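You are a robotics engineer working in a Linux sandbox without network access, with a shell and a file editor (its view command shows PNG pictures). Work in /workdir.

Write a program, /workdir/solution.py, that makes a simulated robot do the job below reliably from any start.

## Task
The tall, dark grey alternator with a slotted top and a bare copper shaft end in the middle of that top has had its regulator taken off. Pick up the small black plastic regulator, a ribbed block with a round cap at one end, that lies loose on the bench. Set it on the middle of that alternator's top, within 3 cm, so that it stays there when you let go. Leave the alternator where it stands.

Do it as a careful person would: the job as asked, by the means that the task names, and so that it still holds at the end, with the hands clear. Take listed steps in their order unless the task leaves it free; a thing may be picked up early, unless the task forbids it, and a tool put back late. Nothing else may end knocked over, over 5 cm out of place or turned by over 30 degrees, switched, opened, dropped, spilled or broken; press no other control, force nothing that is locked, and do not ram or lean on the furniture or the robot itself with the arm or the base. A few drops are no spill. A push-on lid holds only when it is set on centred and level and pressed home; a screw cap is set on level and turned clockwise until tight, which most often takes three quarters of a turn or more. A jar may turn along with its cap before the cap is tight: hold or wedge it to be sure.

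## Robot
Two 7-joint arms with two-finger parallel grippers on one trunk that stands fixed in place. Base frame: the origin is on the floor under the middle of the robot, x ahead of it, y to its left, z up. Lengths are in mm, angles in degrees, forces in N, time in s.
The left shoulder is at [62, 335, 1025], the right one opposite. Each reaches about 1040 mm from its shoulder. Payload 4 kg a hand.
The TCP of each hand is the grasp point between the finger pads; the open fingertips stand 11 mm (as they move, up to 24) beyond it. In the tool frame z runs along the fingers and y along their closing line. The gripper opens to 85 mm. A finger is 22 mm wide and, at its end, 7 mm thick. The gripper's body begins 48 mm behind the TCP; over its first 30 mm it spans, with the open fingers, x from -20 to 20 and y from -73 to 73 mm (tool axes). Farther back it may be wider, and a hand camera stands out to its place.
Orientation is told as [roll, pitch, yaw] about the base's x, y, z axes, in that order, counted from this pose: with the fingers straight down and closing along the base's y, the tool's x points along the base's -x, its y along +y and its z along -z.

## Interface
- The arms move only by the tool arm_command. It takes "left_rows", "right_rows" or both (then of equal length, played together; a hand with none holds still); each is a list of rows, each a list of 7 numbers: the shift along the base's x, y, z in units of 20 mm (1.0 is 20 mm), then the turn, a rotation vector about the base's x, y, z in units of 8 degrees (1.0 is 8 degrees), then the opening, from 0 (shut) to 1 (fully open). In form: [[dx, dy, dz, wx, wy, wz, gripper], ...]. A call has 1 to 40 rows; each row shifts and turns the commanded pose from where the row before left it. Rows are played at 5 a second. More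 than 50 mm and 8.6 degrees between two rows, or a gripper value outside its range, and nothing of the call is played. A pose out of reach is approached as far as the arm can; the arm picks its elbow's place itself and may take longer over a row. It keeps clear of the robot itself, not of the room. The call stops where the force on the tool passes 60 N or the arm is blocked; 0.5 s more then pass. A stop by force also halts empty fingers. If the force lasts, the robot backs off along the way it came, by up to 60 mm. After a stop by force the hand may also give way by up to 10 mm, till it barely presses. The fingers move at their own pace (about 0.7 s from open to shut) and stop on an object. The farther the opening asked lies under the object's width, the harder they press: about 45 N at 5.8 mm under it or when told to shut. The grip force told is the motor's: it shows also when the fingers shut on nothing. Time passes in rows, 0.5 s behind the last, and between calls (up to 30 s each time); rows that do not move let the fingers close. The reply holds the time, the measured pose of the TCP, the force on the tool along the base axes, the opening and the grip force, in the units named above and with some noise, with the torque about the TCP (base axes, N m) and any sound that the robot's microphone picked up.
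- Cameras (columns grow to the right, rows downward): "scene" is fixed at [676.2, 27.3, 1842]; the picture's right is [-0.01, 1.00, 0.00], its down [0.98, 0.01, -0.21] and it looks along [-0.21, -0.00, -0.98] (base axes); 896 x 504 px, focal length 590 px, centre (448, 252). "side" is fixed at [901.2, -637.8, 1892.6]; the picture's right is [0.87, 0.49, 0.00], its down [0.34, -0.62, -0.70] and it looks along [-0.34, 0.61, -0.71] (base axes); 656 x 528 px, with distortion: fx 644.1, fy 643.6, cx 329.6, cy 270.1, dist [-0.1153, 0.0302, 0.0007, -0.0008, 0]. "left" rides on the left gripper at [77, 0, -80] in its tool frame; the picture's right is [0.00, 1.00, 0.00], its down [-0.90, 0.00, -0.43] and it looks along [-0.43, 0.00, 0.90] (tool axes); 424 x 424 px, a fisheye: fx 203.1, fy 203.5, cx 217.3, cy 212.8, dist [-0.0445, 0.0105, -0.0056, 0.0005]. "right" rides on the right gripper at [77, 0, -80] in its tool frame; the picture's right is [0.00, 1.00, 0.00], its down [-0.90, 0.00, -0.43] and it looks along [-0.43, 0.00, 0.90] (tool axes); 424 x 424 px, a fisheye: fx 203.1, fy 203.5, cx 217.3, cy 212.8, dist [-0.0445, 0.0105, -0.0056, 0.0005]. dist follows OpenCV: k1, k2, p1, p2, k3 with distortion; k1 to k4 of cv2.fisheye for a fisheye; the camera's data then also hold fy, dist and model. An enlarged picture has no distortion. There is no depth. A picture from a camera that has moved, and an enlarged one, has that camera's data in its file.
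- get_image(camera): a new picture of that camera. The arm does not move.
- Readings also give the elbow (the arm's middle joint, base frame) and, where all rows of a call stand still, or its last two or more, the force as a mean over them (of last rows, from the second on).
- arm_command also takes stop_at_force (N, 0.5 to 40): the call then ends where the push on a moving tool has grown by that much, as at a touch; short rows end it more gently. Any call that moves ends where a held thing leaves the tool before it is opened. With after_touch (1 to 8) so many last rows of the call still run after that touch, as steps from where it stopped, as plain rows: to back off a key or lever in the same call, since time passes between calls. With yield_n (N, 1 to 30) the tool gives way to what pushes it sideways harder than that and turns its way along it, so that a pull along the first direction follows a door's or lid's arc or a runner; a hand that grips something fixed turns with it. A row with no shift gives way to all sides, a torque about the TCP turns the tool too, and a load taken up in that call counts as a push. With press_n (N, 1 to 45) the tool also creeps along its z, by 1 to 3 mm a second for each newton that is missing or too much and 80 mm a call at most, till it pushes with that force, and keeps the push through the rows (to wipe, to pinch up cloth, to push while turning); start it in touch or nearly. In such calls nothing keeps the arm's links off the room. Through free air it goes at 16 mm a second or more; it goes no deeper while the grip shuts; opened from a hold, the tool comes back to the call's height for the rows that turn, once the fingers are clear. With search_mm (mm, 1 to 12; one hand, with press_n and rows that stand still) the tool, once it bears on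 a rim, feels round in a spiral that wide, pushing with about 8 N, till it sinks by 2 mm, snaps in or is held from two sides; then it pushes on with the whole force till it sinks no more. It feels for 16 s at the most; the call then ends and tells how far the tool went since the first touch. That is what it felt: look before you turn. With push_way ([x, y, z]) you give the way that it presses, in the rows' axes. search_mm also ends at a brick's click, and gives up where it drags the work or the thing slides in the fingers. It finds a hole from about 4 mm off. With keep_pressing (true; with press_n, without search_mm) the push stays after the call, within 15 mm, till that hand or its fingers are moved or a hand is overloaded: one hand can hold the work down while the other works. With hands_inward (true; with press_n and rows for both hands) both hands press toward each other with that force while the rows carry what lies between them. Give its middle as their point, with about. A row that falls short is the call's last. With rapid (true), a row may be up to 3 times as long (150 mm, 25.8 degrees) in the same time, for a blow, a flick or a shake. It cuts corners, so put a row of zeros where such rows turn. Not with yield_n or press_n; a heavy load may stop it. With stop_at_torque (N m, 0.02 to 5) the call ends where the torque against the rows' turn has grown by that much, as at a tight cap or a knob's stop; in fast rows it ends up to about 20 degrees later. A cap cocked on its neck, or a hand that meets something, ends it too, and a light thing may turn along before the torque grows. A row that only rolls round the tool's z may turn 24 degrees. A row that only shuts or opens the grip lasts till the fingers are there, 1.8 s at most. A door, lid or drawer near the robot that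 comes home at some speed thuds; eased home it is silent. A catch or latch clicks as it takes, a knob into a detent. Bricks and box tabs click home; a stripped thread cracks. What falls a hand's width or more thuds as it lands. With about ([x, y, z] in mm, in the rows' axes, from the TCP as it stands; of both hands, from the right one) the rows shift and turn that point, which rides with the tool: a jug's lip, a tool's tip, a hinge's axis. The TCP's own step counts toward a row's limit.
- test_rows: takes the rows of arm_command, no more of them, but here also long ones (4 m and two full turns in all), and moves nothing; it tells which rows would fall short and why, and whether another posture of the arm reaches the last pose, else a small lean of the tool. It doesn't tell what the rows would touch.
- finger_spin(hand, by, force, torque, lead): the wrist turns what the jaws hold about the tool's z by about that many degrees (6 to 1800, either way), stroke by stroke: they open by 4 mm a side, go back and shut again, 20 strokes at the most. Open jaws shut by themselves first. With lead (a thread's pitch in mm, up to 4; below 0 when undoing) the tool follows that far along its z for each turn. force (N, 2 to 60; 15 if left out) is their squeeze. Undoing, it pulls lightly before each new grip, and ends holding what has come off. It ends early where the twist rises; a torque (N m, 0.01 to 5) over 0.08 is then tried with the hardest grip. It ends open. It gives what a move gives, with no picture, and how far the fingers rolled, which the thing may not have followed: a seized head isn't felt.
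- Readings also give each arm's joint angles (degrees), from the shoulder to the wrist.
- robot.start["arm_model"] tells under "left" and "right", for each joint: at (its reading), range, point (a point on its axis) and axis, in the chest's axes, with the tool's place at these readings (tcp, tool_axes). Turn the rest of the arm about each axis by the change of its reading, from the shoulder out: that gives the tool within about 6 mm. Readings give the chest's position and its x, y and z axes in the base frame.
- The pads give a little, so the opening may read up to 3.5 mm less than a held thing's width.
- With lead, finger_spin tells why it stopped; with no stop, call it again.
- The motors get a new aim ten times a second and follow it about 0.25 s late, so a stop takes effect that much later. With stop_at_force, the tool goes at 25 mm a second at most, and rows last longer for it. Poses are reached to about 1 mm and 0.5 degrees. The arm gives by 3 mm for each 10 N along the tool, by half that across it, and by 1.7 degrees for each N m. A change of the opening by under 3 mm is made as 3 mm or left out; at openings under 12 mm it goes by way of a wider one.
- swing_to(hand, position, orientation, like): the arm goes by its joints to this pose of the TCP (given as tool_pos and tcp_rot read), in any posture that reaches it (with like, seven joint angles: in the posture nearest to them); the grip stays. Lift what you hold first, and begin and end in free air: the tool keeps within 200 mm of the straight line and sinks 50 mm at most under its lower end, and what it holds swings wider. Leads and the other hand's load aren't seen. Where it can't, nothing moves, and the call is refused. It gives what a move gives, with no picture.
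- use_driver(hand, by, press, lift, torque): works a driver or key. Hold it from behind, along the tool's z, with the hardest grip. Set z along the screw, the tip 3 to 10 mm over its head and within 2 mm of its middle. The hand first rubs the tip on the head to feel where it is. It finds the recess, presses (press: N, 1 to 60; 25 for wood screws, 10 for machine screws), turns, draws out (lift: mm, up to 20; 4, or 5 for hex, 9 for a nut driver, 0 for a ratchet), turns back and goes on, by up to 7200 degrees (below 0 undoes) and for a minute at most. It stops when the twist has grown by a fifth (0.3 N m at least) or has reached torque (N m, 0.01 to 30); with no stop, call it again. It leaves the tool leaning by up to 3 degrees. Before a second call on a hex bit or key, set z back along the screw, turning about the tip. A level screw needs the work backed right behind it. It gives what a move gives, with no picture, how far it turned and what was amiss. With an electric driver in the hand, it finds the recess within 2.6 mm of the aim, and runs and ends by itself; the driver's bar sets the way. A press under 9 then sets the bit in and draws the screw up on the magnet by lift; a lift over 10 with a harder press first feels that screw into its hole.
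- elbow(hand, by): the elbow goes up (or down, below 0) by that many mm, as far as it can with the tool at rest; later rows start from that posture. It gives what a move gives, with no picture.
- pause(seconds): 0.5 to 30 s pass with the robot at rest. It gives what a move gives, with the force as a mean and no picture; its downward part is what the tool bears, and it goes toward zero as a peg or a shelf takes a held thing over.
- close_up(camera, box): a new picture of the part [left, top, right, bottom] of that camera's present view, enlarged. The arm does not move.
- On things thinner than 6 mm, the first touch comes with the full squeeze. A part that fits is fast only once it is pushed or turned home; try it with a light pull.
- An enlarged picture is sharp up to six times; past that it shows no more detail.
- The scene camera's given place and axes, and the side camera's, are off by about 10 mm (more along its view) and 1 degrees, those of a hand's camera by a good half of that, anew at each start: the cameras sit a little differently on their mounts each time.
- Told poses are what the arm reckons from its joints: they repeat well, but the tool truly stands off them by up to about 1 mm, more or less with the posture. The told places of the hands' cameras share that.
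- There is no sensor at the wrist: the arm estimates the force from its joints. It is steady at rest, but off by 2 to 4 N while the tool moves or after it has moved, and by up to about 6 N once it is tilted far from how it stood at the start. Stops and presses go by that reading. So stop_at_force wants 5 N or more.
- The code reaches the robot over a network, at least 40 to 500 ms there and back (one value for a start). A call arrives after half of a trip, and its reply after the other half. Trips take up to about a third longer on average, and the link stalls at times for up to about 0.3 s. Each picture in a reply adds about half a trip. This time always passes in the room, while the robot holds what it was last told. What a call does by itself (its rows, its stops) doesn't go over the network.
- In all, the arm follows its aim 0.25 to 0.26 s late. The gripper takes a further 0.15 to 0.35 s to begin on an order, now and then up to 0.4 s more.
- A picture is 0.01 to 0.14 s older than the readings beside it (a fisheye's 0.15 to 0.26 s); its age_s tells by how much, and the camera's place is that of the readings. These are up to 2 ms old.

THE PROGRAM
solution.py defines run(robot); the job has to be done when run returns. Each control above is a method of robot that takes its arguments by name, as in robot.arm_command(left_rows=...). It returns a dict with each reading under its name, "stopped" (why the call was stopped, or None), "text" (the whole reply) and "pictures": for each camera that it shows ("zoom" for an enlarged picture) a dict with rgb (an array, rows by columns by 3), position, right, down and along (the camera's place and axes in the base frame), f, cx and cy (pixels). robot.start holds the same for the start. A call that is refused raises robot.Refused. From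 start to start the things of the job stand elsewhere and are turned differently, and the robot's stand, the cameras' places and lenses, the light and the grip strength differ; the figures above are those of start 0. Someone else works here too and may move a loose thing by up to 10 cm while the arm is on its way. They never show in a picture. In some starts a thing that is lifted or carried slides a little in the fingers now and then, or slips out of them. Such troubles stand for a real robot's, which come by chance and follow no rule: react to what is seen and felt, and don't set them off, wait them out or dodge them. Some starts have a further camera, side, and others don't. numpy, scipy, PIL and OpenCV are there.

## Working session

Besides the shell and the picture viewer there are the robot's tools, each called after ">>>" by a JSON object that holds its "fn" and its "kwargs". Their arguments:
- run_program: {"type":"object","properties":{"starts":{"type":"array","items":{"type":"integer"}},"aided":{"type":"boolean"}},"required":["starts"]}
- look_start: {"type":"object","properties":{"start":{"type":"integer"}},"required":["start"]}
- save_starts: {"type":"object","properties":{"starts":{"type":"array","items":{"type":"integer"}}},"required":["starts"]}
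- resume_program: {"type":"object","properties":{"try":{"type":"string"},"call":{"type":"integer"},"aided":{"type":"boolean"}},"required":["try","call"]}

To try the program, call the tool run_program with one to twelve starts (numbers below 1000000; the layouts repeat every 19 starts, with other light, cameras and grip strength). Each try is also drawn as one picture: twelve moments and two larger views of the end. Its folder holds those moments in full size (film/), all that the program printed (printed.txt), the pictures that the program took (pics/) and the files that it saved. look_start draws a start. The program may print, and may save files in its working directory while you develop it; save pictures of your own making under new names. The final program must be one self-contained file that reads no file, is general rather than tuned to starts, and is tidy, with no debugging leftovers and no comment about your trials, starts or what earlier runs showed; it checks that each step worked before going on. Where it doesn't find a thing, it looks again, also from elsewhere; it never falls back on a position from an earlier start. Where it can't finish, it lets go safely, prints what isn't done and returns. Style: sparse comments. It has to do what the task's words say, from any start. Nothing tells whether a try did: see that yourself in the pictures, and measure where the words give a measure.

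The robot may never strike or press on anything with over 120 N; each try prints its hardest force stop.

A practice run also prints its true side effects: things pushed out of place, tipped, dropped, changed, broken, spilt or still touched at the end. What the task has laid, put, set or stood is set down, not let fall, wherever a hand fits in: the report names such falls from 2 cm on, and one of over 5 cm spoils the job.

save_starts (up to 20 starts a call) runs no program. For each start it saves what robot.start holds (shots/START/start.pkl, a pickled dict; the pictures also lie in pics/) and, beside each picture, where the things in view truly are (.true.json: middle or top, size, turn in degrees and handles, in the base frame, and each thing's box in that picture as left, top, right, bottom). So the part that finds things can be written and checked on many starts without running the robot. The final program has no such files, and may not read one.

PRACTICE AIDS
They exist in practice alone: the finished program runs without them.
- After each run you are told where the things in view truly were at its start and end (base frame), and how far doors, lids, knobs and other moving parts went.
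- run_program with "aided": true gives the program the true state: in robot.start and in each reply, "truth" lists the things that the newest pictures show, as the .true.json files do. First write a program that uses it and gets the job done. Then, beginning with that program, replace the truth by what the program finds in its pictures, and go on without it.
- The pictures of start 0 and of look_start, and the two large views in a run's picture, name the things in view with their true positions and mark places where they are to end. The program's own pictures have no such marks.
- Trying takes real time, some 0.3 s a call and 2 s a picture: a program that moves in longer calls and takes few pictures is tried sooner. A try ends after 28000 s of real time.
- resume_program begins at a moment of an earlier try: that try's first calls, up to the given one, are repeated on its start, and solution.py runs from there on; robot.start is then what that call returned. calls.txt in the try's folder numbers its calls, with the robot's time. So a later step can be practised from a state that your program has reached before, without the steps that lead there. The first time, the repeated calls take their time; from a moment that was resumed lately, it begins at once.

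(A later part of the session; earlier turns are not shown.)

```bash
cd /workdir; python3 -c "
import pickle,json
for i in range(20):
    s=pickle.load(open(f'shots/{i}/start.pkl','rb'))
    t=json.load(open(f'shots/{i}/pics/000_scene.true.json'))
    print(i,list(s['pictures']),s['pictures']['scene']['position'],s['pictures']['scene']['along'],s['pictures']['scene']['f'],s['pictures']['scene']['rgb'].shape, s['left_tool_pos'],s['right_tool_pos'])
    print('   ',t)
"
```

```text
0 ['scene', 'right', 'left', 'side'] [ 676.2   27.3 1842. ] [-0.2091 -0.0023 -0.9779] 590.1 (504, 896, 3) [321.4, 194.2, 1250.2] [359.2, -113.5, 1182.9]
    {'time_s': 0.0, 'things': [{'name': 'spare regulator', 'centre': [724.0, 144.0, 894.0], 'size': [61.0, 87.0, 28.0], 'yaw': 9.0, 'tilt': 0, 'foot_top_z': [880.0, 908.0], 'box': [488, 397, 546, 436]}, {'name': 'dirty alternator', 'centre': [675.0, -8.0, 956.0], 'size': [137.0, 183.0, 152.0], 'yaw': -78.0, 'tilt': 0, 'foot_top_z': [880.0, 1032.0], 'box': [373, 327, 464, 441]}, {'name': 'black test probe', 'centre': [619.0, 39.0, 885.0], 'size': [13.0, 13.0, 112.0], 'yaw': -26.0, 'tilt': 92, 'foot_top_z': [875.0, 896.0], 'box': [420, 330, 482, 365]}, {'name': 'red test probe', 'centre': [584.0, 101.0, 885.0], 'size': [13.0, 13.0, 112.0], 'yaw': -22.0, 'tilt': 92, 'foot_top_z': [875.0, 896.0], 'box': [458, 312, 522, 342]}, {'name': 'hand impact driver', 'centre': [659.0, -264.0, 895.0], 'size': [32.0, 30.0, 161.0], 'yaw': -75.0, 'tilt': 90, 'foot_top_z': [880.0, 910.0], 'box': [242, 317, 270, 419]}]}
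1 ['scene', 'right', 'left', 'side'] [ 640.2 -146.5 1834. ] [-0.1281  0.2381 -0.9628] 558.1 (504, 896, 3) [328.9, 182.3, 1230.4] [335.1, -171.9, 1183.0]
    {'time_s': 0.0, 'things': [{'name': 'spare regulator', 'centre': [702.0, 91.0, 894.0], 'size': [61.0, 87.0, 28.0], 'yaw': -86.0, 'tilt': 0, 'foot_top_z': [880.0, 908.0], 'box': [528, 279, 579, 313]}, {'name': 'dirty alternator', 'centre': [675.0, -58.0, 956.0], 'size': [137.0, 183.0, 152.0], 'yaw': -78.0, 'tilt': 0, 'foot_top_z': [880.0, 1032.0], 'box': [441, 312, 566, 412]}, {'name': 'black test probe', 'centre': [619.0, -11.0, 885.0], 'size': [13.0, 13.0, 112.0], 'yaw': -26.0, 'tilt': 92, 'foot_top_z': [875.0, 896.0], 'box': [457, 305, 510, 344]}, {'name': 'red test probe', 'centre': [584.0, 51.0, 885.0], 'size': [13.0, 13.0, 112.0], 'yaw': -22.0, 'tilt': 92, 'foot_top_z': [875.0, 896.0], 'box': [457, 263, 506, 305]}, {'name': 'hand impact driver', 'centre': [659.0, -314.0, 895.0], 'size': [32.0, 30.0, 161.0], 'yaw': -75.0, 'tilt': 90, 'foot_top_z': [880.0, 910.0], 'box': [369, 487, 436, 504]}]}
2 ['scene', 'right', 'left', 'side'] [ 585.2 -211.3 1783.6] [-0.0409  0.3085 -0.9503] 692.4 (504, 896, 3) [343.9, 152.6, 1182.8] [347.5, -143.2, 1183.1]
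    {'time_s': 0.0, 'things': [{'name': 'spare regulator', 'centre': [699.0, 95.0, 894.0], 'size': [61.0, 87.0, 28.0], 'yaw': -178.0, 'tilt': 0, 'foot_top_z': [880.0, 908.0], 'box': [541, 239, 585, 303]}, {'name': 'dirty alternator', 'centre': [675.0, -58.0, 956.0], 'size': [137.0, 183.0, 152.0], 'yaw': -78.0, 'tilt': 0, 'foot_top_z': [880.0, 1032.0], 'box': [469, 315, 611, 432]}, {'name': 'red test probe', 'centre': [584.0, 51.0, 885.0], 'size': [13.0, 13.0, 112.0], 'yaw': -22.0, 'tilt': 92, 'foot_top_z': [875.0, 896.0], 'box': [454, 257, 496, 329]}, {'name': 'red test lead', 'centre': [551.0, 85.0, 831.0], 'corners': [[649.0, 193.0, 918.0], [635.0, 192.0, 911.0], [529.0, -10.0, 827.0], [552.0, -16.0, 883.0]], 'top_z': 918.0, 'box': [429, 190, 535, 342]}, {'name': 'black test probe', 'centre': [619.0, -11.0, 885.0], 'size': [13.0, 13.0, 112.0], 'yaw': -26.0, 'tilt': 92, 'foot_top_z': [875.0, 896.0], 'box': [472, 305, 519, 377]}, {'name': 'cross bit', 'centre': [613.0, 310.0, 890.0], 'size': [8.0, 7.0, 36.0], 'yaw': -103.0, 'tilt': 90, 'foot_top_z': [884.0, 895.0], 'box': [503, 118, 527, 129]}, {'name': 'cross bit', 'centre': [613.0, 324.0, 890.0], 'size': [8.0, 7.0, 36.0], 'yaw': -105.0, 'tilt': 90, 'foot_top_z': [884.0, 895.0], 'box': [504, 109, 528, 120]}, {'name': 'red tool tin', 'centre': [621.0, 312.0, 892.0], 'size': [182.0, 56.0, 24.0], 'yaw': -19.0, 'tilt': 0, 'foot_top_z': [880.0, 904.0], 'box': [458, 79, 587, 163]}, {'name': 'black test lead', 'centre': [551.0, 54.0, 806.0], 'corners': [[647.0, 225.0, 918.0], [629.0, 222.0, 905.0], [525.0, -67.0, 832.0], [588.0, -71.0, 884.0]], 'top_z': 918.0, 'box': [420, 169, 536, 386]}, {'name': 'flat bit', 'centre': [652.0, 296.0, 890.0], 'size': [8.0, 7.0, 36.0], 'yaw': -114.0, 'tilt': 90, 'foot_top_z': [884.0, 895.0], 'box':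 [529, 126, 552, 140]}, {'name': 'hand impact driver', 'centre': [659.0, -314.0, 895.0], 'size': [32.0, 30.0, 161.0], 'yaw': -75.0, 'tilt': 90, 'foot_top_z': [880.0, 910.0]}]}
3 ['scene', 'right', 'left', 'side'] [ 611.8   36.7 1831. ] [-0.1239 -0.0162 -0.9922] 654.2 (504, 896, 3) [334.6, 171.8, 1208.2] [348.4, -142.3, 1208.3]
    {'time_s': 0.0, 'things': [{'name': 'spare regulator', 'centre': [720.0, 95.0, 894.0], 'size': [61.0, 87.0, 28.0], 'yaw': -9.0, 'tilt': 0, 'foot_top_z': [880.0, 908.0], 'box': [465, 400, 527, 443]}, {'name': 'dirty alternator', 'centre': [675.0, -58.0, 956.0], 'size': [137.0, 183.0, 152.0], 'yaw': -78.0, 'tilt': 0, 'foot_top_z': [880.0, 1032.0], 'box': [334, 311, 437, 444]}, {'name': 'red test probe', 'centre': [584.0, 51.0, 885.0], 'size': [13.0, 13.0, 112.0], 'yaw': -22.0, 'tilt': 92, 'foot_top_z': [875.0, 896.0], 'box': [441, 301, 510, 340]}, {'name': 'black test probe', 'centre': [619.0, -11.0, 885.0], 'size': [13.0, 13.0, 112.0], 'yaw': -26.0, 'tilt': 92, 'foot_top_z': [875.0, 896.0], 'box': [398, 317, 463, 361]}, {'name': 'red test lead', 'centre': [551.0, 85.0, 831.0], 'corners': [[649.0, 193.0, 918.0], [635.0, 192.0, 911.0], [529.0, -10.0, 827.0], [552.0, -16.0, 883.0]], 'top_z': 918.0, 'box': [431, 280, 575, 379]}, {'name': 'cross bit', 'centre': [613.0, 310.0, 890.0], 'size': [8.0, 7.0, 36.0], 'yaw': -103.0, 'tilt': 90, 'foot_top_z': [884.0, 895.0], 'box': [648, 350, 659, 375]}]}
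4 ['scene', 'right', 'left', 'side'] [ 590.6 -148.5 1788.9] [-0.1022  0.2043 -0.9736] 649.2 (504, 896, 3) [351.8, 133.7, 1183.2] [355.6, -123.4, 1182.5]
    {'time_s': 0.0, 'things': [{'name': 'spare regulator', 'centre': [667.0, 98.0, 894.0], 'size': [61.0, 87.0, 28.0], 'yaw': 8.0, 'tilt': 0, 'foot_top_z': [880.0, 908.0], 'box': [560, 250, 600, 312]}, {'name': 'dirty alternator', 'centre': [625.0, -58.0, 956.0], 'size': [137.0, 183.0, 152.0], 'yaw': -78.0, 'tilt': 0, 'foot_top_z': [880.0, 1032.0], 'box': [432, 303, 584, 424]}, {'name': 'red test probe', 'centre': [534.0, 51.0, 885.0], 'size': [13.0, 13.0, 112.0], 'yaw': -22.0, 'tilt': 92, 'foot_top_z': [875.0, 896.0], 'box': [451, 245, 511, 295]}, {'name': 'black test probe', 'centre': [569.0, -11.0, 885.0], 'size': [13.0, 13.0, 112.0], 'yaw': -26.0, 'tilt': 92, 'foot_top_z': [875.0, 896.0], 'box': [451, 295, 515, 343]}, {'name': 'red test lead', 'centre': [501.0, 85.0, 831.0], 'corners': [[599.0, 193.0, 918.0], [585.0, 192.0, 911.0], [479.0, -10.0, 827.0], [502.0, -16.0, 883.0]], 'top_z': 918.0, 'box': [428, 195, 567, 302]}, {'name': 'wrench socket', 'centre': [737.0, 163.0, 1070.0], 'moves': 'turns', 'axis': [-0.26, 0.97, 0.0], 'pivot': [740.0, 152.0, 1070.0], 'now': 0.0, 'shut_open': [0.0, 360.0], 'box': [674, 206, 700, 246]}, {'name': 'cross bit', 'centre': [563.0, 310.0, 890.0], 'size': [8.0, 7.0, 36.0], 'yaw': -103.0, 'tilt': 90, 'foot_top_z': [884.0, 895.0], 'box': [564, 122, 585, 138]}, {'name': 'red tool tin', 'centre': [571.0, 312.0, 892.0], 'size': [182.0, 56.0, 24.0], 'yaw': -19.0, 'tilt': 0, 'foot_top_z': [880.0, 904.0], 'box': [525, 76, 637, 183]}, {'name': 'cross bit', 'centre': [563.0, 324.0, 890.0], 'size': [8.0, 7.0, 36.0], 'yaw': -105.0, 'tilt': 90, 'foot_top_z': [884.0, 895.0], 'box': [568, 113, 588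, 130]}, {'name': 'multimeter dial', 'centre': [653.0, 212.0, 915.0], 'handles': [[653.0, 212.0, 919.0]], 'moves': 'turns', 'axis': [0.0, 0.0, 1.0], 'pivot': [653.0, 212.0, 913.0], 'now': 0.0, 'shut_open': [-100.0, 100.0], 'box': [594, 194, 618, 216]}, {'name': 'black test lead', 'centre': [501.0, 54.0, 806.0], 'corners': [[597.0, 225.0, 918.0], [579.0, 222.0, 905.0], [475.0, -67.0, 832.0], [538.0, -71.0, 884.0]], 'top_z': 918.0, 'box': [408, 176, 575, 348]}, {'name': 'flat bit', 'centre': [602.0, 296.0, 890.0], 'size': [8.0, 7.0, 36.0], 'yaw': -114.0, 'tilt': 90, 'foot_top_z': [884.0, 895.0], 'box': [584, 137, 602, 156]}, {'name': 'hand impact driver', 'centre': [609.0, -314.0, 895.0], 'size': [32.0, 30.0, 161.0], 'yaw': -75.0, 'tilt': 90, 'foot_top_z': [880.0, 910.0]}, {'name': 'flat bit', 'centre': [601.0, 307.0, 890.0], 'size': [8.0, 7.0, 36.0], 'yaw': -117.0, 'tilt': 90, 'foot_top_z': [884.0, 895.0], 'box': [587, 131, 605, 152]}, {'name': 'digital multimeter', 'centre': [662.0, 213.0, 901.0], 'size': [68.0, 129.0, 42.0], 'yaw': -86.0, 'tilt': 0, 'foot_top_z': [880.0, 922.0], 'box': [563, 175, 659, 248]}, {'name': 'yellow hold button', 'centre': [678.0, 234.0, 912.0], 'moves': 'slides', 'axis': [0.0, 0.0, -1.0], 'now': -0.0, 'shut_open': [0.0, 2.0]}]}
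5 ['scene', 'right', 'left', 'side'] [ 8.1150e+02 -1.0000e+00  1.8097e+03] [-0.3078  0.0181 -0.9513] 569.8 (504, 896, 3) [334.7, 172.5, 1183.1] [360.9, -106.2, 1182.9]
    {'time_s': 0.0, 'things': [{'name': 'spare regulator', 'centre': [744.0, 110.0, 894.0], 'size': [61.0, 87.0, 28.0], 'yaw': -162.0, 'tilt': 0, 'foot_top_z': [880.0, 908.0], 'box': [483, 376, 537, 414]}, {'name': 'dirty alternator', 'centre': [725.0, -58.0, 956.0], 'size': [137.0, 183.0, 152.0], 'yaw': -78.0, 'tilt': 0, 'foot_top_z': [880.0, 1032.0], 'box': [353, 333, 450, 439]}, {'name': 'red test probe', 'centre': [634.0, 51.0, 885.0], 'size': [13.0, 13.0, 112.0], 'yaw': -22.0, 'tilt': 92, 'foot_top_z': [875.0, 896.0], 'box': [435, 315, 499, 338]}, {'name': 'black test probe', 'centre': [669.0, -11.0, 885.0], 'size': [13.0, 13.0, 112.0], 'yaw': -26.0, 'tilt': 92, 'foot_top_z': [875.0, 896.0], 'box': [399, 336, 462, 364]}]}
6 ['scene', 'right', 'left', 'side'] [ 735.9  458.6 2114.4] [-0.1448 -0.3929 -0.9081] 692.4 (504, 896, 3) [395.9, 234.1, 1183.0] [356.3, -120.5, 1183.1]
    {'time_s': 0.0, 'things': [{'name': 'spare regulator', 'centre': [752.0, 117.0, 894.0], 'size': [61.0, 87.0, 28.0], 'yaw': 110.0, 'tilt': 0, 'foot_top_z': [880.0, 908.0], 'box': [363, 348, 406, 388]}, {'name': 'dirty alternator', 'centre': [725.0, -58.0, 956.0], 'size': [137.0, 183.0, 152.0], 'yaw': -78.0, 'tilt': 0, 'foot_top_z': [880.0, 1032.0], 'box': [327, 226, 404, 320]}, {'name': 'cross bit', 'centre': [663.0, 310.0, 890.0], 'size': [8.0, 7.0, 36.0], 'yaw': -103.0, 'tilt': 90, 'foot_top_z': [884.0, 895.0], 'box': [459, 451, 480, 458]}, {'name': 'cross bit', 'centre': [663.0, 324.0, 890.0], 'size': [8.0, 7.0, 36.0], 'yaw': -105.0, 'tilt': 90, 'foot_top_z': [884.0, 895.0], 'box': [462, 460, 484, 466]}, {'name': 'red tool tin',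 'centre': [671.0, 313.0, 892.0], 'size': [182.0, 56.0, 24.0], 'yaw': -19.0, 'tilt': 0, 'foot_top_z': [880.0, 904.0], 'box': [412, 439, 520, 476]}, {'name': 'red test probe', 'centre': [634.0, 51.0, 885.0], 'size': [13.0, 13.0, 112.0], 'yaw': -22.0, 'tilt': 92, 'foot_top_z': [875.0, 896.0], 'box': [431, 287, 438, 344]}, {'name': 'flat bit', 'centre': [702.0, 296.0, 890.0], 'size': [8.0, 7.0, 36.0], 'yaw': -113.0, 'tilt': 90, 'foot_top_z': [884.0, 895.0], 'box': [435, 452, 456, 458]}, {'name': 'flat bit', 'centre': [701.0, 307.0, 890.0], 'size': [8.0, 7.0, 36.0], 'yaw': -117.0, 'tilt': 90, 'foot_top_z': [884.0, 895.0], 'box': [438, 457, 459, 464]}, {'name': 'red test lead', 'centre': [601.0, 85.0, 831.0], 'corners': [[698.0, 193.0, 918.0], [685.0, 192.0, 911.0], [579.0, -10.0, 827.0], [602.0, -16.0, 883.0]], 'top_z': 918.0, 'box': [426, 277, 479, 395]}, {'name': 'red tin lid', 'centre': [691.0, 369.0, 892.0], 'handles': [[702.0, 399.0, 903.0]], 'moves': 'turns', 'axis': [-0.94, 0.33, 0.0], 'pivot': [681.0, 340.0, 904.0], 'now': 180.0, 'shut_open': [0.0, 180.0], 'box': [411, 472, 524, 504]}, {'name': 'black test probe', 'centre': [669.0, -11.0, 885.0], 'size': [13.0, 13.0, 112.0], 'yaw': -26.0, 'tilt': 92, 'foot_top_z': [875.0, 896.0], 'box': [402, 265, 411, 320]}, {'name': 'multimeter dial', 'centre': [753.0, 212.0, 915.0], 'handles': [[753.0, 212.0, 919.0]], 'moves': 'turns', 'axis': [0.0, 0.0, 1.0], 'pivot': [753.0, 212.0, 913.0], 'now': 0.0, 'shut_open': [-100.0, 100.0], 'box': [391, 406, 410, 426]}]}
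7 ['scene', 'right', 'left', 'side'] [ 615.2  147.8 1843. ] [-0.0307 -0.2058 -0.9781] 692.4 (504, 896, 3) [336.3, 168.9, 1183.2] [357.2, -117.4, 1210.4]
    {'time_s': 0.0, 'things': [{'name': 'spare regulator', 'centre': [762.0, 128.0, 894.0], 'size': [61.0, 87.0, 28.0], 'yaw': 79.0, 'tilt': 0, 'foot_top_z': [880.0, 908.0], 'box': [307, 388, 374, 434]}, {'name': 'dirty alternator', 'centre': [725.0, -8.0, 956.0], 'size': [137.0, 183.0, 152.0], 'yaw': -78.0, 'tilt': 0, 'foot_top_z': [880.0, 1032.0], 'box': [292, 242, 407, 363]}, {'name': 'red test probe', 'centre': [634.0, 101.0, 885.0], 'size': [13.0, 13.0, 112.0], 'yaw': -22.0, 'tilt': 92, 'foot_top_z': [875.0, 896.0], 'box': [422, 334, 444, 416]}, {'name': 'red test lead', 'centre': [602.0, 135.0, 831.0], 'corners': [[699.0, 243.0, 918.0], [685.0, 242.0, 911.0], [579.0, 40.0, 827.0], [602.0, 34.0, 883.0]], 'top_z': 918.0, 'box': [398, 320, 484, 496]}]}
8 ['scene', 'right', 'left', 'side'] [ 670.   -24.5 1809.4] [-0.2366 -0.0054 -0.9716] 643.2 (504, 896, 3) [354.6, 125.9, 1182.7] [327.3, -185.7, 1232.0]
    {'time_s': 0.0, 'things': [{'name': 'spare regulator', 'centre': [661.0, 76.0, 894.0], 'size': [61.0, 87.0, 28.0], 'yaw': -86.0, 'tilt': 0, 'foot_top_z': [880.0, 908.0], 'box': [496, 376, 539, 440]}, {'name': 'dirty alternator', 'centre': [625.0, -108.0, 956.0], 'size': [137.0, 183.0, 152.0], 'yaw': -78.0, 'tilt': 0, 'foot_top_z': [880.0, 1032.0], 'box': [331, 316, 435, 442]}, {'name': 'red test probe', 'centre': [534.0, 1.0, 885.0], 'size': [13.0, 13.0, 112.0], 'yaw': -22.0, 'tilt': 92, 'foot_top_z': [875.0, 896.0], 'box': [429, 302, 500, 333]}, {'name': 'cross bit', 'centre': [563.0, 260.0, 890.0], 'size': [8.0, 7.0, 36.0], 'yaw': -103.0, 'tilt': 90, 'foot_top_z': [884.0, 895.0], 'box': [639, 327, 648, 352]}, {'name':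 'cross bit', 'centre': [563.0, 274.0, 890.0], 'size': [8.0, 7.0, 36.0], 'yaw': -105.0, 'tilt': 90, 'foot_top_z': [884.0, 895.0], 'box': [649, 327, 658, 352]}, {'name': 'red tool tin', 'centre': [571.0, 263.0, 892.0], 'size': [182.0, 56.0, 24.0], 'yaw': -19.0, 'tilt': 0, 'foot_top_z': [880.0, 904.0], 'box': [610, 279, 684, 412]}, {'name': 'red test lead', 'centre': [501.0, 35.0, 831.0], 'corners': [[598.0, 143.0, 918.0], [585.0, 142.0, 911.0], [479.0, -60.0, 827.0], [502.0, -66.0, 883.0]], 'top_z': 918.0, 'box': [418, 284, 568, 362]}, {'name': 'wrench socket', 'centre': [737.0, 113.0, 1070.0], 'moves': 'turns', 'axis': [-0.26, 0.96, 0.0], 'pivot': [740.0, 102.0, 1070.0], 'now': 0.0, 'shut_open': [0.0, 360.0], 'box': [549, 460, 596, 491]}, {'name': 'flat bit', 'centre': [602.0, 246.0, 890.0], 'size': [8.0, 7.0, 36.0], 'yaw': -113.0, 'tilt': 90, 'foot_top_z': [884.0, 895.0], 'box': [631, 354, 643, 379]}, {'name': 'multimeter dial', 'centre': [653.0, 162.0, 915.0], 'handles': [[653.0, 162.0, 919.0]], 'moves': 'turns', 'axis': [0.0, 0.0, 1.0], 'pivot': [653.0, 162.0, 913.0], 'now': 0.0, 'shut_open': [-100.0, 100.0], 'box': [570, 390, 594, 414]}, {'name': 'flat bit', 'centre': [601.0, 257.0, 890.0], 'size': [8.0, 7.0, 36.0], 'yaw': -117.0, 'tilt': 90, 'foot_top_z': [884.0, 895.0], 'box': [636, 354, 650, 378]}, {'name': 'black test probe', 'centre': [569.0, -61.0, 885.0], 'size': [13.0, 13.0, 112.0], 'yaw': -26.0, 'tilt': 92, 'foot_top_z': [875.0, 896.0], 'box': [387, 322, 456, 359]}, {'name': 'red tin lid', 'centre': [591.0, 319.0, 892.0], 'handles': [[602.0, 349.0, 903.0]], 'moves': 'turns', 'axis': [-0.94, 0.33, 0.0], 'pivot': [581.0, 290.0, 904.0], 'now': 180.0, 'shut_open': [0.0, 180.0], 'box': [650, 292, 725, 429]}, {'name': 'black test lead', 'centre': [501.0, 4.0, 806.0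], 'corners': [[596.0, 175.0, 918.0], [579.0, 172.0, 905.0], [475.0, -117.0, 832.0], [538.0, -121.0, 884.0]], 'top_z': 918.0, 'box': [378, 282, 591, 361]}, {'name': 'digital multimeter', 'centre': [662.0, 163.0, 901.0], 'size': [68.0, 129.0, 42.0], 'yaw': -86.0, 'tilt': 0, 'foot_top_z': [880.0, 922.0], 'box': [552, 361, 610, 459]}, {'name': 'yellow hold button', 'centre': [678.0, 184.0, 912.0], 'moves': 'slides', 'axis': [0.0, 0.0, -1.0], 'now': -0.0, 'shut_open': [0.0, 2.0], 'box': [595, 418, 602, 423]}]}
< truncated lines 19-22 >
... 'foot_top_z': [880.0, 908.0], 'box': [404, 399, 444, 462]}, {'name': 'dirty alternator', 'centre': [725.0, -58.0, 956.0], 'size': [137.0, 183.0, 152.0], 'yaw': -78.0, 'tilt': 0, 'foot_top_z': [880.0, 1032.0], 'box': [319, 253, 428, 388]}, {'name': 'red test probe', 'centre': [634.0, 51.0, 885.0], 'size': [13.0, 13.0, 112.0], 'yaw': -22.0, 'tilt': 92, 'foot_top_z': [875.0, 896.0], 'box': [461, 315, 475, 390]}]}
11 ['scene', 'right', 'left', 'side'] [ 810.7  201.9 1787.8] [-0.3413 -0.2467 -0.907 ] 584.9 (504, 896, 3) [341.4, 158.5, 1183.1] [355.8, -121.6, 1215.2]
    {'time_s': 0.0, 'things': [{'name': 'spare regulator', 'centre': [738.0, 155.0, 894.0], 'size': [61.0, 87.0, 28.0], 'yaw': 0.0, 'tilt': 0, 'foot_top_z': [880.0, 908.0], 'box': [418, 428, 472, 475]}, {'name': 'dirty alternator', 'centre': [725.0, -8.0, 956.0], 'size': [137.0, 183.0, 152.0], 'yaw': -78.0, 'tilt': 0, 'foot_top_z': [880.0, 1032.0], 'box': [300, 306, 413, 447]}, {'name': 'red test probe', 'centre': [634.0, 101.0, 885.0], 'size': [13.0, 13.0, 112.0], 'yaw': -22.0, 'tilt': 92, 'foot_top_z': [875.0, 896.0], 'box': [437, 343, 477, 404]}, {'name': 'red test lead', 'centre': [602.0, 135.0, 831.0], 'corners': [[699.0, 243.0, 918.0], [685.0, 242.0, 911.0], [579.0, 40.0, 827.0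], [602.0, 34.0, 883.0]], 'top_z': 918.0, 'box': [433, 327, 521, 465]}]}
12 ['scene', 'right', 'left', 'side'] [ 540.6   71.3 1828.4] [-0.0345 -0.176  -0.9838] 692.4 (504, 896, 3) [342.8, 154.4, 1182.8] [338.2, -164.5, 1209.5]
    {'time_s': 0.0, 'things': [{'name': 'spare regulator', 'centre': [691.0, 60.0, 894.0], 'size': [61.0, 87.0, 28.0], 'yaw': 10.0, 'tilt': 0, 'foot_top_z': [880.0, 908.0], 'box': [315, 371, 360, 438]}, {'name': 'dirty alternator', 'centre': [675.0, -108.0, 956.0], 'size': [137.0, 183.0, 152.0], 'yaw': -78.0, 'tilt': 0, 'foot_top_z': [880.0, 1032.0], 'box': [260, 212, 377, 338]}, {'name': 'red test probe', 'centre': [584.0, 1.0, 885.0], 'size': [13.0, 13.0, 112.0], 'yaw': -22.0, 'tilt': 92, 'foot_top_z': [875.0, 896.0], 'box': [398, 304, 417, 387]}, {'name': 'red tool tin', 'centre': [621.0, 262.0, 892.0], 'size': [182.0, 56.0, 24.0], 'yaw': -19.0, 'tilt': 0, 'foot_top_z': [880.0, 904.0]}, {'name': 'red test lead', 'centre': [551.0, 35.0, 831.0], 'corners': [[649.0, 143.0, 918.0], [635.0, 142.0, 911.0], [529.0, -60.0, 827.0], [552.0, -66.0, 883.0]], 'top_z': 918.0, 'box': [375, 289, 462, 466]}, {'name': 'black test probe', 'centre': [619.0, -61.0, 885.0], 'size': [13.0, 13.0, 112.0], 'yaw': -26.0, 'tilt': 92, 'foot_top_z': [875.0, 896.0], 'box': [361, 266, 387, 345]}, {'name': 'red tin lid', 'centre': [641.0, 319.0, 892.0], 'handles': [[652.0, 349.0, 903.0]], 'moves': 'turns', 'axis': [-0.94, 0.33, 0.0], 'pivot': [631.0, 290.0, 904.0], 'now': 180.0, 'shut_open': [0.0, 180.0]}, {'name': 'multimeter dial', 'centre': [703.0, 162.0, 915.0], 'handles': [[703.0, 162.0, 919.0]], 'moves': 'turns', 'axis': [0.0, 0.0, 1.0], 'pivot': [703.0, 162.0, 913.0], 'now': 0.0, 'shut_open': [-100.0, 100.0], 'box': [322, 475, 349, 503]}]}
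13 ['scene', 'right', 'left', 'side'] [ 789.4  180.5 1786. ] [-0.3153 -0.2585 -0.9131] 601.5 (504, 896, 3) [347.0, 146.5, 1182.7] [341.1, -157.9, 1182.8]
    {'time_s': 0.0, 'things': [{'name': 'spare regulator', 'centre': [758.0, 86.0, 894.0], 'size': [61.0, 87.0, 28.0], 'yaw': 180.0, 'tilt': 0, 'foot_top_z': [880.0, 908.0], 'box': [377, 442, 432, 496]}, {'name': 'dirty alternator', 'centre': [725.0, -58.0, 956.0], 'size': [137.0, 183.0, 152.0], 'yaw': -78.0, 'tilt': 0, 'foot_top_z': [880.0, 1032.0], 'box': [277, 306, 397, 454]}, {'name': 'red test probe', 'centre': [634.0, 51.0, 885.0], 'size': [13.0, 13.0, 112.0], 'yaw': -22.0, 'tilt': 92, 'foot_top_z': [875.0, 896.0], 'box': [425, 351, 462, 419]}, {'name': 'red test lead', 'centre': [601.0, 85.0, 831.0], 'corners': [[698.0, 193.0, 918.0], [685.0, 192.0, 911.0], [579.0, -10.0, 827.0], [602.0, -16.0, 883.0]], 'top_z': 918.0, 'box': [422, 335, 510, 486]}]}
14 ['scene', 'right', 'left', 'side'] [ 675.2   47.5 1899.8] [-0.0012 -0.1335 -0.991 ] 692.4 (504, 896, 3) [347.4, 143.6, 1214.3] [347.7, -144.1, 1183.1]
    {'time_s': 0.0, 'things': [{'name': 'spare regulator', 'centre': [879.0, 138.0, 894.0], 'size': [61.0, 87.0, 28.0], 'yaw': 180.0, 'tilt': 0, 'foot_top_z': [880.0, 908.0], 'box': [291, 388, 333, 449]}, {'name': 'dirty alternator', 'centre': [725.0, -108.0, 956.0], 'size': [137.0, 183.0, 152.0], 'yaw': -78.0, 'tilt': 0, 'foot_top_z': [880.0, 1032.0], 'box': [359, 187, 476, 291]}, {'name': 'red test probe', 'centre': [634.0, 1.0, 885.0], 'size': [13.0, 13.0, 112.0], 'yaw': -22.0, 'tilt': 92, 'foot_top_z': [875.0, 896.0], 'box': [467, 283, 497, 355]}, {'name': 'black test probe', 'centre': [669.0, -61.0, 885.0], 'size': [13.0, 13.0, 112.0], 'yaw': -26.0, 'tilt': 92, 'foot_top_z': [875.0, 896.0], 'box': [440, 243, 475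, 311]}]}
15 ['scene', 'right', 'left', 'side'] [ 662.2    3.8 1828.8] [-0.2264  0.0282 -0.9736] 604.1 (504, 896, 3) [320.2, 197.7, 1247.1] [349.5, -139.0, 1183.2]
    {'time_s': 0.0, 'things': [{'name': 'spare regulator', 'centre': [663.0, 164.0, 894.0], 'size': [61.0, 87.0, 28.0], 'yaw': -94.0, 'tilt': 0, 'foot_top_z': [880.0, 908.0], 'box': [531, 352, 570, 410]}, {'name': 'dirty alternator', 'centre': [625.0, -8.0, 956.0], 'size': [137.0, 183.0, 152.0], 'yaw': -78.0, 'tilt': 0, 'foot_top_z': [880.0, 1032.0], 'box': [387, 317, 491, 420]}, {'name': 'hand impact driver', 'centre': [609.0, -264.0, 895.0], 'size': [32.0, 30.0, 161.0], 'yaw': -75.0, 'tilt': 90, 'foot_top_z': [880.0, 910.0], 'box': [247, 328, 287, 430]}, {'name': 'black test probe', 'centre': [569.0, 39.0, 885.0], 'size': [13.0, 13.0, 112.0], 'yaw': -26.0, 'tilt': 92, 'foot_top_z': [875.0, 896.0], 'box': [430, 317, 497, 342]}, {'name': 'red test probe', 'centre': [534.0, 101.0, 885.0], 'size': [13.0, 13.0, 112.0], 'yaw': -22.0, 'tilt': 92, 'foot_top_z': [875.0, 896.0], 'box': [465, 294, 533, 314]}, {'name': 'red screwdriver', 'centre': [615.0, -341.0, 893.0], 'size': [31.0, 27.0, 205.0], 'yaw': -74.0, 'tilt': 90, 'foot_top_z': [880.0, 907.0], 'box': [191, 324, 241, 451]}]}
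16 ['scene', 'right', 'left', 'side'] [ 757.8   49.2 2164.6] [-0.1962 -0.0907 -0.9764] 692.4 (504, 896, 3) [335.6, 169.6, 1183.1] [341.2, -158.8, 1182.7]
    {'time_s': 0.0, 'things': [{'name': 'spare regulator', 'centre': [709.0, 107.0, 894.0], 'size': [61.0, 87.0, 28.0], 'yaw': -74.0, 'tilt': 0, 'foot_top_z': [880.0, 908.0], 'box': [472, 365, 504, 414]}, {'name': 'dirty alternator', 'centre': [675.0, -58.0, 956.0], 'size': [137.0, 183.0, 152.0], 'yaw': -78.0, 'tilt': 0, 'foot_top_z': [880.0, 1032.0], 'box': [368, 278, 455, 390]}, {'name': 'red test probe', 'centre': [584.0, 51.0, 885.0], 'size': [13.0, 13.0, 112.0], 'yaw': -22.0, 'tilt': 92, 'foot_top_z': [875.0, 896.0], 'box': [467, 294, 509, 337]}, {'name': 'red test lead', 'centre': [551.0, 85.0, 831.0], 'corners': [[649.0, 193.0, 918.0], [635.0, 192.0, 911.0], [529.0, -10.0, 827.0], [552.0, -16.0, 883.0]], 'top_z': 918.0, 'box': [461, 280, 550, 378]}, {'name': 'cross bit', 'centre': [613.0, 310.0, 890.0], 'size': [8.0, 7.0, 36.0], 'yaw': -103.0, 'tilt': 90, 'foot_top_z': [884.0, 895.0], 'box': [605, 379, 618, 397]}, {'name': 'black test probe', 'centre': [619.0, -11.0, 885.0], 'size': [13.0, 13.0, 112.0], 'yaw': -26.0, 'tilt': 92, 'foot_top_z': [875.0, 896.0], 'box': [431, 296, 470, 342]}, {'name': 'cross bit', 'centre': [613.0, 324.0, 890.0], 'size': [8.0, 7.0, 36.0], 'yaw': -105.0, 'tilt': 90, 'foot_top_z': [884.0, 895.0], 'box': [612, 383, 626, 400]}, {'name': 'red tool tin', 'centre': [621.0, 312.0, 892.0], 'size': [182.0, 56.0, 24.0], 'yaw': -19.0, 'tilt': 0, 'foot_top_z': [880.0, 904.0], 'box': [568, 346, 657, 440]}, {'name': 'hand impact driver', 'centre': [659.0, -314.0, 895.0], 'size': [32.0, 30.0, 161.0], 'yaw': -75.0, 'tilt': 90, 'foot_top_z': [880.0, 910.0], 'box': [283, 230, 310, 314]}, {'name': 'flat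 bit', 'centre': [652.0, 296.0, 890.0], 'size': [8.0, 7.0, 36.0], 'yaw': -114.0, 'tilt': 90, 'foot_top_z': [884.0, 895.0], 'box': [590, 396, 606, 412]}, {'name': 'black test lead', 'centre': [551.0, 54.0, 806.0], 'corners': [[647.0, 225.0, 918.0], [629.0, 222.0, 905.0], [525.0, -67.0, 832.0], [588.0, -71.0, 884.0]], 'top_z': 918.0, 'box': [427, 266, 567, 385]}]}
17 ['scene', 'right', 'left', 'side'] [ 566.4 -237.5 1787.8] [-0.0377  0.3479 -0.9368] 692.4 (504, 896, 3) [333.8, 173.9, 1182.9] [361.4, -105.0, 1182.4]
    {'time_s': 0.0, 'things': [{'name': 'spare regulator', 'centre': [708.0, 111.0, 894.0], 'size': [61.0, 87.0, 28.0], 'yaw': -105.0, 'tilt': 0, 'foot_top_z': [880.0, 908.0], 'box': [542, 245, 608, 288]}, {'name': 'dirty alternator', 'centre': [675.0, -58.0, 956.0], 'size': [137.0, 183.0, 152.0], 'yaw': -78.0, 'tilt': 0, 'foot_top_z': [880.0, 1032.0], 'box': [478, 316, 617, 434]}, {'name': 'red test probe', 'centre': [584.0, 51.0, 885.0], 'size': [13.0, 13.0, 112.0], 'yaw': -22.0, 'tilt': 92, 'foot_top_z': [875.0, 896.0], 'box': [460, 263, 500, 334]}, {'name': 'black test probe', 'centre': [619.0, -11.0, 885.0], 'size': [13.0, 13.0, 112.0], 'yaw': -26.0, 'tilt': 92, 'foot_top_z': [875.0, 896.0], 'box': [480, 310, 525, 382]}, {'name': 'red test lead', 'centre': [551.0, 85.0, 831.0], 'corners': [[649.0, 193.0, 918.0], [635.0, 192.0, 911.0], [529.0, -10.0, 827.0], [552.0, -16.0, 883.0]], 'top_z': 918.0, 'box': [435, 196, 537, 349]}, {'name': 'cross bit', 'centre': [613.0, 310.0, 890.0], 'size': [8.0, 7.0, 36.0], 'yaw': -103.0, 'tilt': 90, 'foot_top_z': [884.0, 895.0], 'box': [503, 127, 527, 137]}, {'name': 'cross bit', 'centre': [613.0, 324.0, 890.0], 'size': [8.0, 7.0, 36.0], 'yaw': -105.0, 'tilt': 90, 'foot_top_z': [884.0, 895.0], 'box': [503, 119, 527, 129]}, {'name':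 'red tool tin', 'centre': [621.0, 312.0, 892.0], 'size': [182.0, 56.0, 24.0], 'yaw': -19.0, 'tilt': 0, 'foot_top_z': [880.0, 904.0], 'box': [458, 90, 585, 169]}, {'name': 'flat bit', 'centre': [652.0, 296.0, 890.0], 'size': [8.0, 7.0, 36.0], 'yaw': -114.0, 'tilt': 90, 'foot_top_z': [884.0, 895.0], 'box': [528, 135, 552, 148]}]}
18 ['scene', 'right', 'left', 'side'] [ 688.9  644.4 1497.5] [-0.1915 -0.8173 -0.5434] 601.4 (504, 896, 3) [347.2, 144.8, 1183.0] [353.6, -129.3, 1218.8]
    {'time_s': 0.0, 'things': [{'name': 'spare regulator', 'centre': [766.0, 129.0, 894.0], 'size': [61.0, 87.0, 28.0], 'yaw': 89.0, 'tilt': 0, 'foot_top_z': [880.0, 908.0], 'box': [234, 447, 311, 496]}, {'name': 'dirty alternator', 'centre': [625.0, -58.0, 956.0], 'size': [137.0, 183.0, 152.0], 'yaw': -78.0, 'tilt': 0, 'foot_top_z': [880.0, 1032.0], 'box': [313, 261, 417, 376]}, {'name': 'red test probe', 'centre': [534.0, 51.0, 885.0], 'size': [13.0, 13.0, 112.0], 'yaw': -22.0, 'tilt': 92, 'foot_top_z': [875.0, 896.0], 'box': [440, 365, 455, 423]}, {'name': 'red test lead', 'centre': [501.0, 85.0, 831.0], 'corners': [[599.0, 193.0, 918.0], [585.0, 192.0, 911.0], [479.0, -10.0, 827.0], [502.0, -16.0, 883.0]], 'top_z': 918.0, 'box': [422, 356, 505, 474]}, {'name': 'cross bit', 'centre': [563.0, 310.0, 890.0], 'size': [8.0, 7.0, 36.0], 'yaw': -103.0, 'tilt': 90, 'foot_top_z': [884.0, 895.0]}, {'name': 'black test probe', 'centre': [569.0, -11.0, 885.0], 'size': [13.0, 13.0, 112.0], 'yaw': -26.0, 'tilt': 92, 'foot_top_z': [875.0, 896.0], 'box': [402, 342, 425, 393]}, {'name': 'wrench socket', 'centre': [737.0, 163.0, 1070.0], 'moves': 'turns', 'axis': [-0.26, 0.97, 0.0], 'pivot': [740.0, 152.0, 1070.0], 'now': 0.0, 'shut_open': [0.0, 360.0], 'box': [260, 354, 296, 400]}, {'name': 'cross bit', 'centre':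 [563.0, 324.0, 890.0], 'size': [8.0, 7.0, 36.0], 'yaw': -105.0, 'tilt': 90, 'foot_top_z': [884.0, 895.0]}, {'name': 'red tool tin', 'centre': [571.0, 312.0, 892.0], 'size': [182.0, 56.0, 24.0], 'yaw': -19.0, 'tilt': 0, 'foot_top_z': [880.0, 904.0]}, {'name': 'multimeter dial', 'centre': [653.0, 212.0, 915.0], 'handles': [[653.0, 212.0, 919.0]], 'moves': 'turns', 'axis': [0.0, 0.0, 1.0], 'pivot': [653.0, 212.0, 913.0], 'now': 0.0, 'shut_open': [-100.0, 100.0], 'box': [362, 485, 393, 504]}, {'name': 'flat bit', 'centre': [602.0, 296.0, 890.0], 'size': [8.0, 7.0, 36.0], 'yaw': -114.0, 'tilt': 90, 'foot_top_z': [884.0, 895.0]}, {'name': 'black test lead', 'centre': [501.0, 54.0, 806.0], 'corners': [[597.0, 225.0, 918.0], [579.0, 222.0, 905.0], [475.0, -67.0, 832.0], [538.0, -71.0, 884.0]], 'top_z': 918.0, 'box': [423, 331, 500, 500]}, {'name': 'flat bit', 'centre': [601.0, 307.0, 890.0], 'size': [8.0, 7.0, 36.0], 'yaw': -117.0, 'tilt': 90, 'foot_top_z': [884.0, 895.0]}, {'name': 'digital multimeter', 'centre': [662.0, 213.0, 901.0], 'size': [68.0, 129.0, 42.0], 'yaw': -86.0, 'tilt': 0, 'foot_top_z': [880.0, 922.0], 'box': [307, 467, 431, 504]}, {'name': 'red tin lid', 'centre': [591.0, 369.0, 892.0], 'handles': [[602.0, 399.0, 903.0]], 'moves': 'turns', 'axis': [-0.94, 0.33, 0.0], 'pivot': [581.0, 340.0, 904.0], 'now': 180.0, 'shut_open': [0.0, 180.0]}, {'name': 'hand impact driver', 'centre': [609.0, -314.0, 895.0], 'size': [32.0, 30.0, 161.0], 'yaw': -75.0, 'tilt': 90, 'foot_top_z': [880.0, 910.0], 'box': [317, 238, 401, 268]}]}
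19 ['scene', 'right', 'left', 'side'] [ 608.   141.6 1835.4] [-0.0294 -0.1914 -0.9811] 692.4 (504, 896, 3) [320.9, 196.0, 1236.5] [365.1, -89.3, 1223.1]
    {'time_s': 0.0, 'things': [{'name': 'spare regulator', 'centre': [724.0, 144.0, 894.0], 'size': [61.0, 87.0, 28.0], 'yaw': 9.0, 'tilt': 0, 'foot_top_z': [880.0, 908.0], 'box': [341, 374, 384, 440]}, {'name': 'dirty alternator', 'centre': [675.0, -8.0, 956.0], 'size': [137.0, 183.0, 152.0], 'yaw': -78.0, 'tilt': 0, 'foot_top_z': [880.0, 1032.0], 'box': [322, 231, 434, 348]}, {'name': 'black test probe', 'centre': [619.0, 39.0, 885.0], 'size': [13.0, 13.0, 112.0], 'yaw': -26.0, 'tilt': 92, 'foot_top_z': [875.0, 896.0], 'box': [412, 283, 440, 359]}, {'name': 'red test probe', 'centre': [584.0, 101.0, 885.0], 'size': [13.0, 13.0, 112.0], 'yaw': -22.0, 'tilt': 92, 'foot_top_z': [875.0, 896.0], 'box': [446, 322, 468, 401]}]}
```

```bash
cd /workdir; python3 -c "
import pickle,json
import numpy as np
for i in range(20):
    s=pickle.load(open(f'shots/{i}/start.pkl','rb'))
    t=json.load(open(f'shots/{i}/pics/000_scene.true.json'))
    d={x['name']:x for x in t['things']}
    r=d['spare regulator'];a=d['dirty alternator']
    print(i,len(s['pictures']),np.round(s['pictures']['scene']['position']), 'reg',r['centre'],r['yaw'],'alt',a['centre'],a['yaw'],'rel',np.subtract(r['centre'],a['centre'])[:2])
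from PIL import Image
for k in range(0,20,4):
    im=Image.new('RGB',(896*2,504*2))
    for j in range(4):
        s=pickle.load(open(f'shots/{k+j}/start.pkl','rb'))
        im.paste(Image.fromarray(s['scene']['rgb'] if 'scene' in s else s['pictures']['scene']['rgb']),((j%2)*896,(j//2)*504))
    im.save(f'pics/m{k}.png')
"
```

```text
0 4 [ 676.   27. 1842.] reg [724.0, 144.0, 894.0] 9.0 alt [675.0, -8.0, 956.0] -78.0 rel [ 49. 152.]
1 4 [ 640. -146. 1834.] reg [702.0, 91.0, 894.0] -86.0 alt [675.0, -58.0, 956.0] -78.0 rel [ 27. 149.]
2 4 [ 585. -211. 1784.] reg [699.0, 95.0, 894.0] -178.0 alt [675.0, -58.0, 956.0] -78.0 rel [ 24. 153.]
3 4 [ 612.   37. 1831.] reg [720.0, 95.0, 894.0] -9.0 alt [675.0, -58.0, 956.0] -78.0 rel [ 45. 153.]
4 4 [ 591. -148. 1789.] reg [667.0, 98.0, 894.0] 8.0 alt [625.0, -58.0, 956.0] -78.0 rel [ 42. 156.]
5 4 [ 8.12e+02 -1.00e+00  1.81e+03] reg [744.0, 110.0, 894.0] -162.0 alt [725.0, -58.0, 956.0] -78.0 rel [ 19. 168.]
6 4 [ 736.  459. 2114.] reg [752.0, 117.0, 894.0] 110.0 alt [725.0, -58.0, 956.0] -78.0 rel [ 27. 175.]
7 4 [ 615.  148. 1843.] reg [762.0, 128.0, 894.0] 79.0 alt [725.0, -8.0, 956.0] -78.0 rel [ 37. 136.]
8 4 [ 670.  -24. 1809.] reg [661.0, 76.0, 894.0] -86.0 alt [625.0, -108.0, 956.0] -78.0 rel [ 36. 184.]
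9 4 [ 638.  -15. 1824.] reg [713.0, 80.0, 894.0] -85.0 alt [675.0, -58.0, 956.0] -78.0 rel [ 38. 138.]
10 4 [ 688.   57. 1844.] reg [752.0, 111.0, 894.0] -16.0 alt [725.0, -58.0, 956.0] -78.0 rel [ 27. 169.]
11 4 [ 811.  202. 1788.] reg [738.0, 155.0, 894.0] 0.0 alt [725.0, -8.0, 956.0] -78.0 rel [ 13. 163.]
12 4 [ 541.   71. 1828.] reg [691.0, 60.0, 894.0] 10.0 alt [675.0, -108.0, 956.0] -78.0 rel [ 16. 168.]
13 4 [ 789.  180. 1786.] reg [758.0, 86.0, 894.0] 180.0 alt [725.0, -58.0, 956.0] -78.0 rel [ 33. 144.]
14 4 [ 675.   48. 1900.] reg [879.0, 138.0, 894.0] 180.0 alt [725.0, -108.0, 956.0] -78.0 rel [154. 246.]
15 4 [ 662.    4. 1829.] reg [663.0, 164.0, 894.0] -94.0 alt [625.0, -8.0, 956.0] -78.0 rel [ 38. 172.]
16 4 [ 758.   49. 2165.] reg [709.0, 107.0, 894.0] -74.0 alt [675.0, -58.0, 956.0] -78.0 rel [ 34. 165.]
17 4 [ 566. -238. 1788.] reg [708.0, 111.0, 894.0] -105.0 alt [675.0, -58.0, 956.0] -78.0 rel [ 33. 169.]
18 4 [ 689.  644. 1498.] reg [766.0, 129.0, 894.0] 89.0 alt [625.0, -58.0, 956.0] -78.0 rel [141. 187.]
19 4 [ 608.  142. 1835.] reg [724.0, 144.0, 894.0] 9.0 alt [675.0, -8.0, 956.0] -78.0 rel [ 49. 152.]
```

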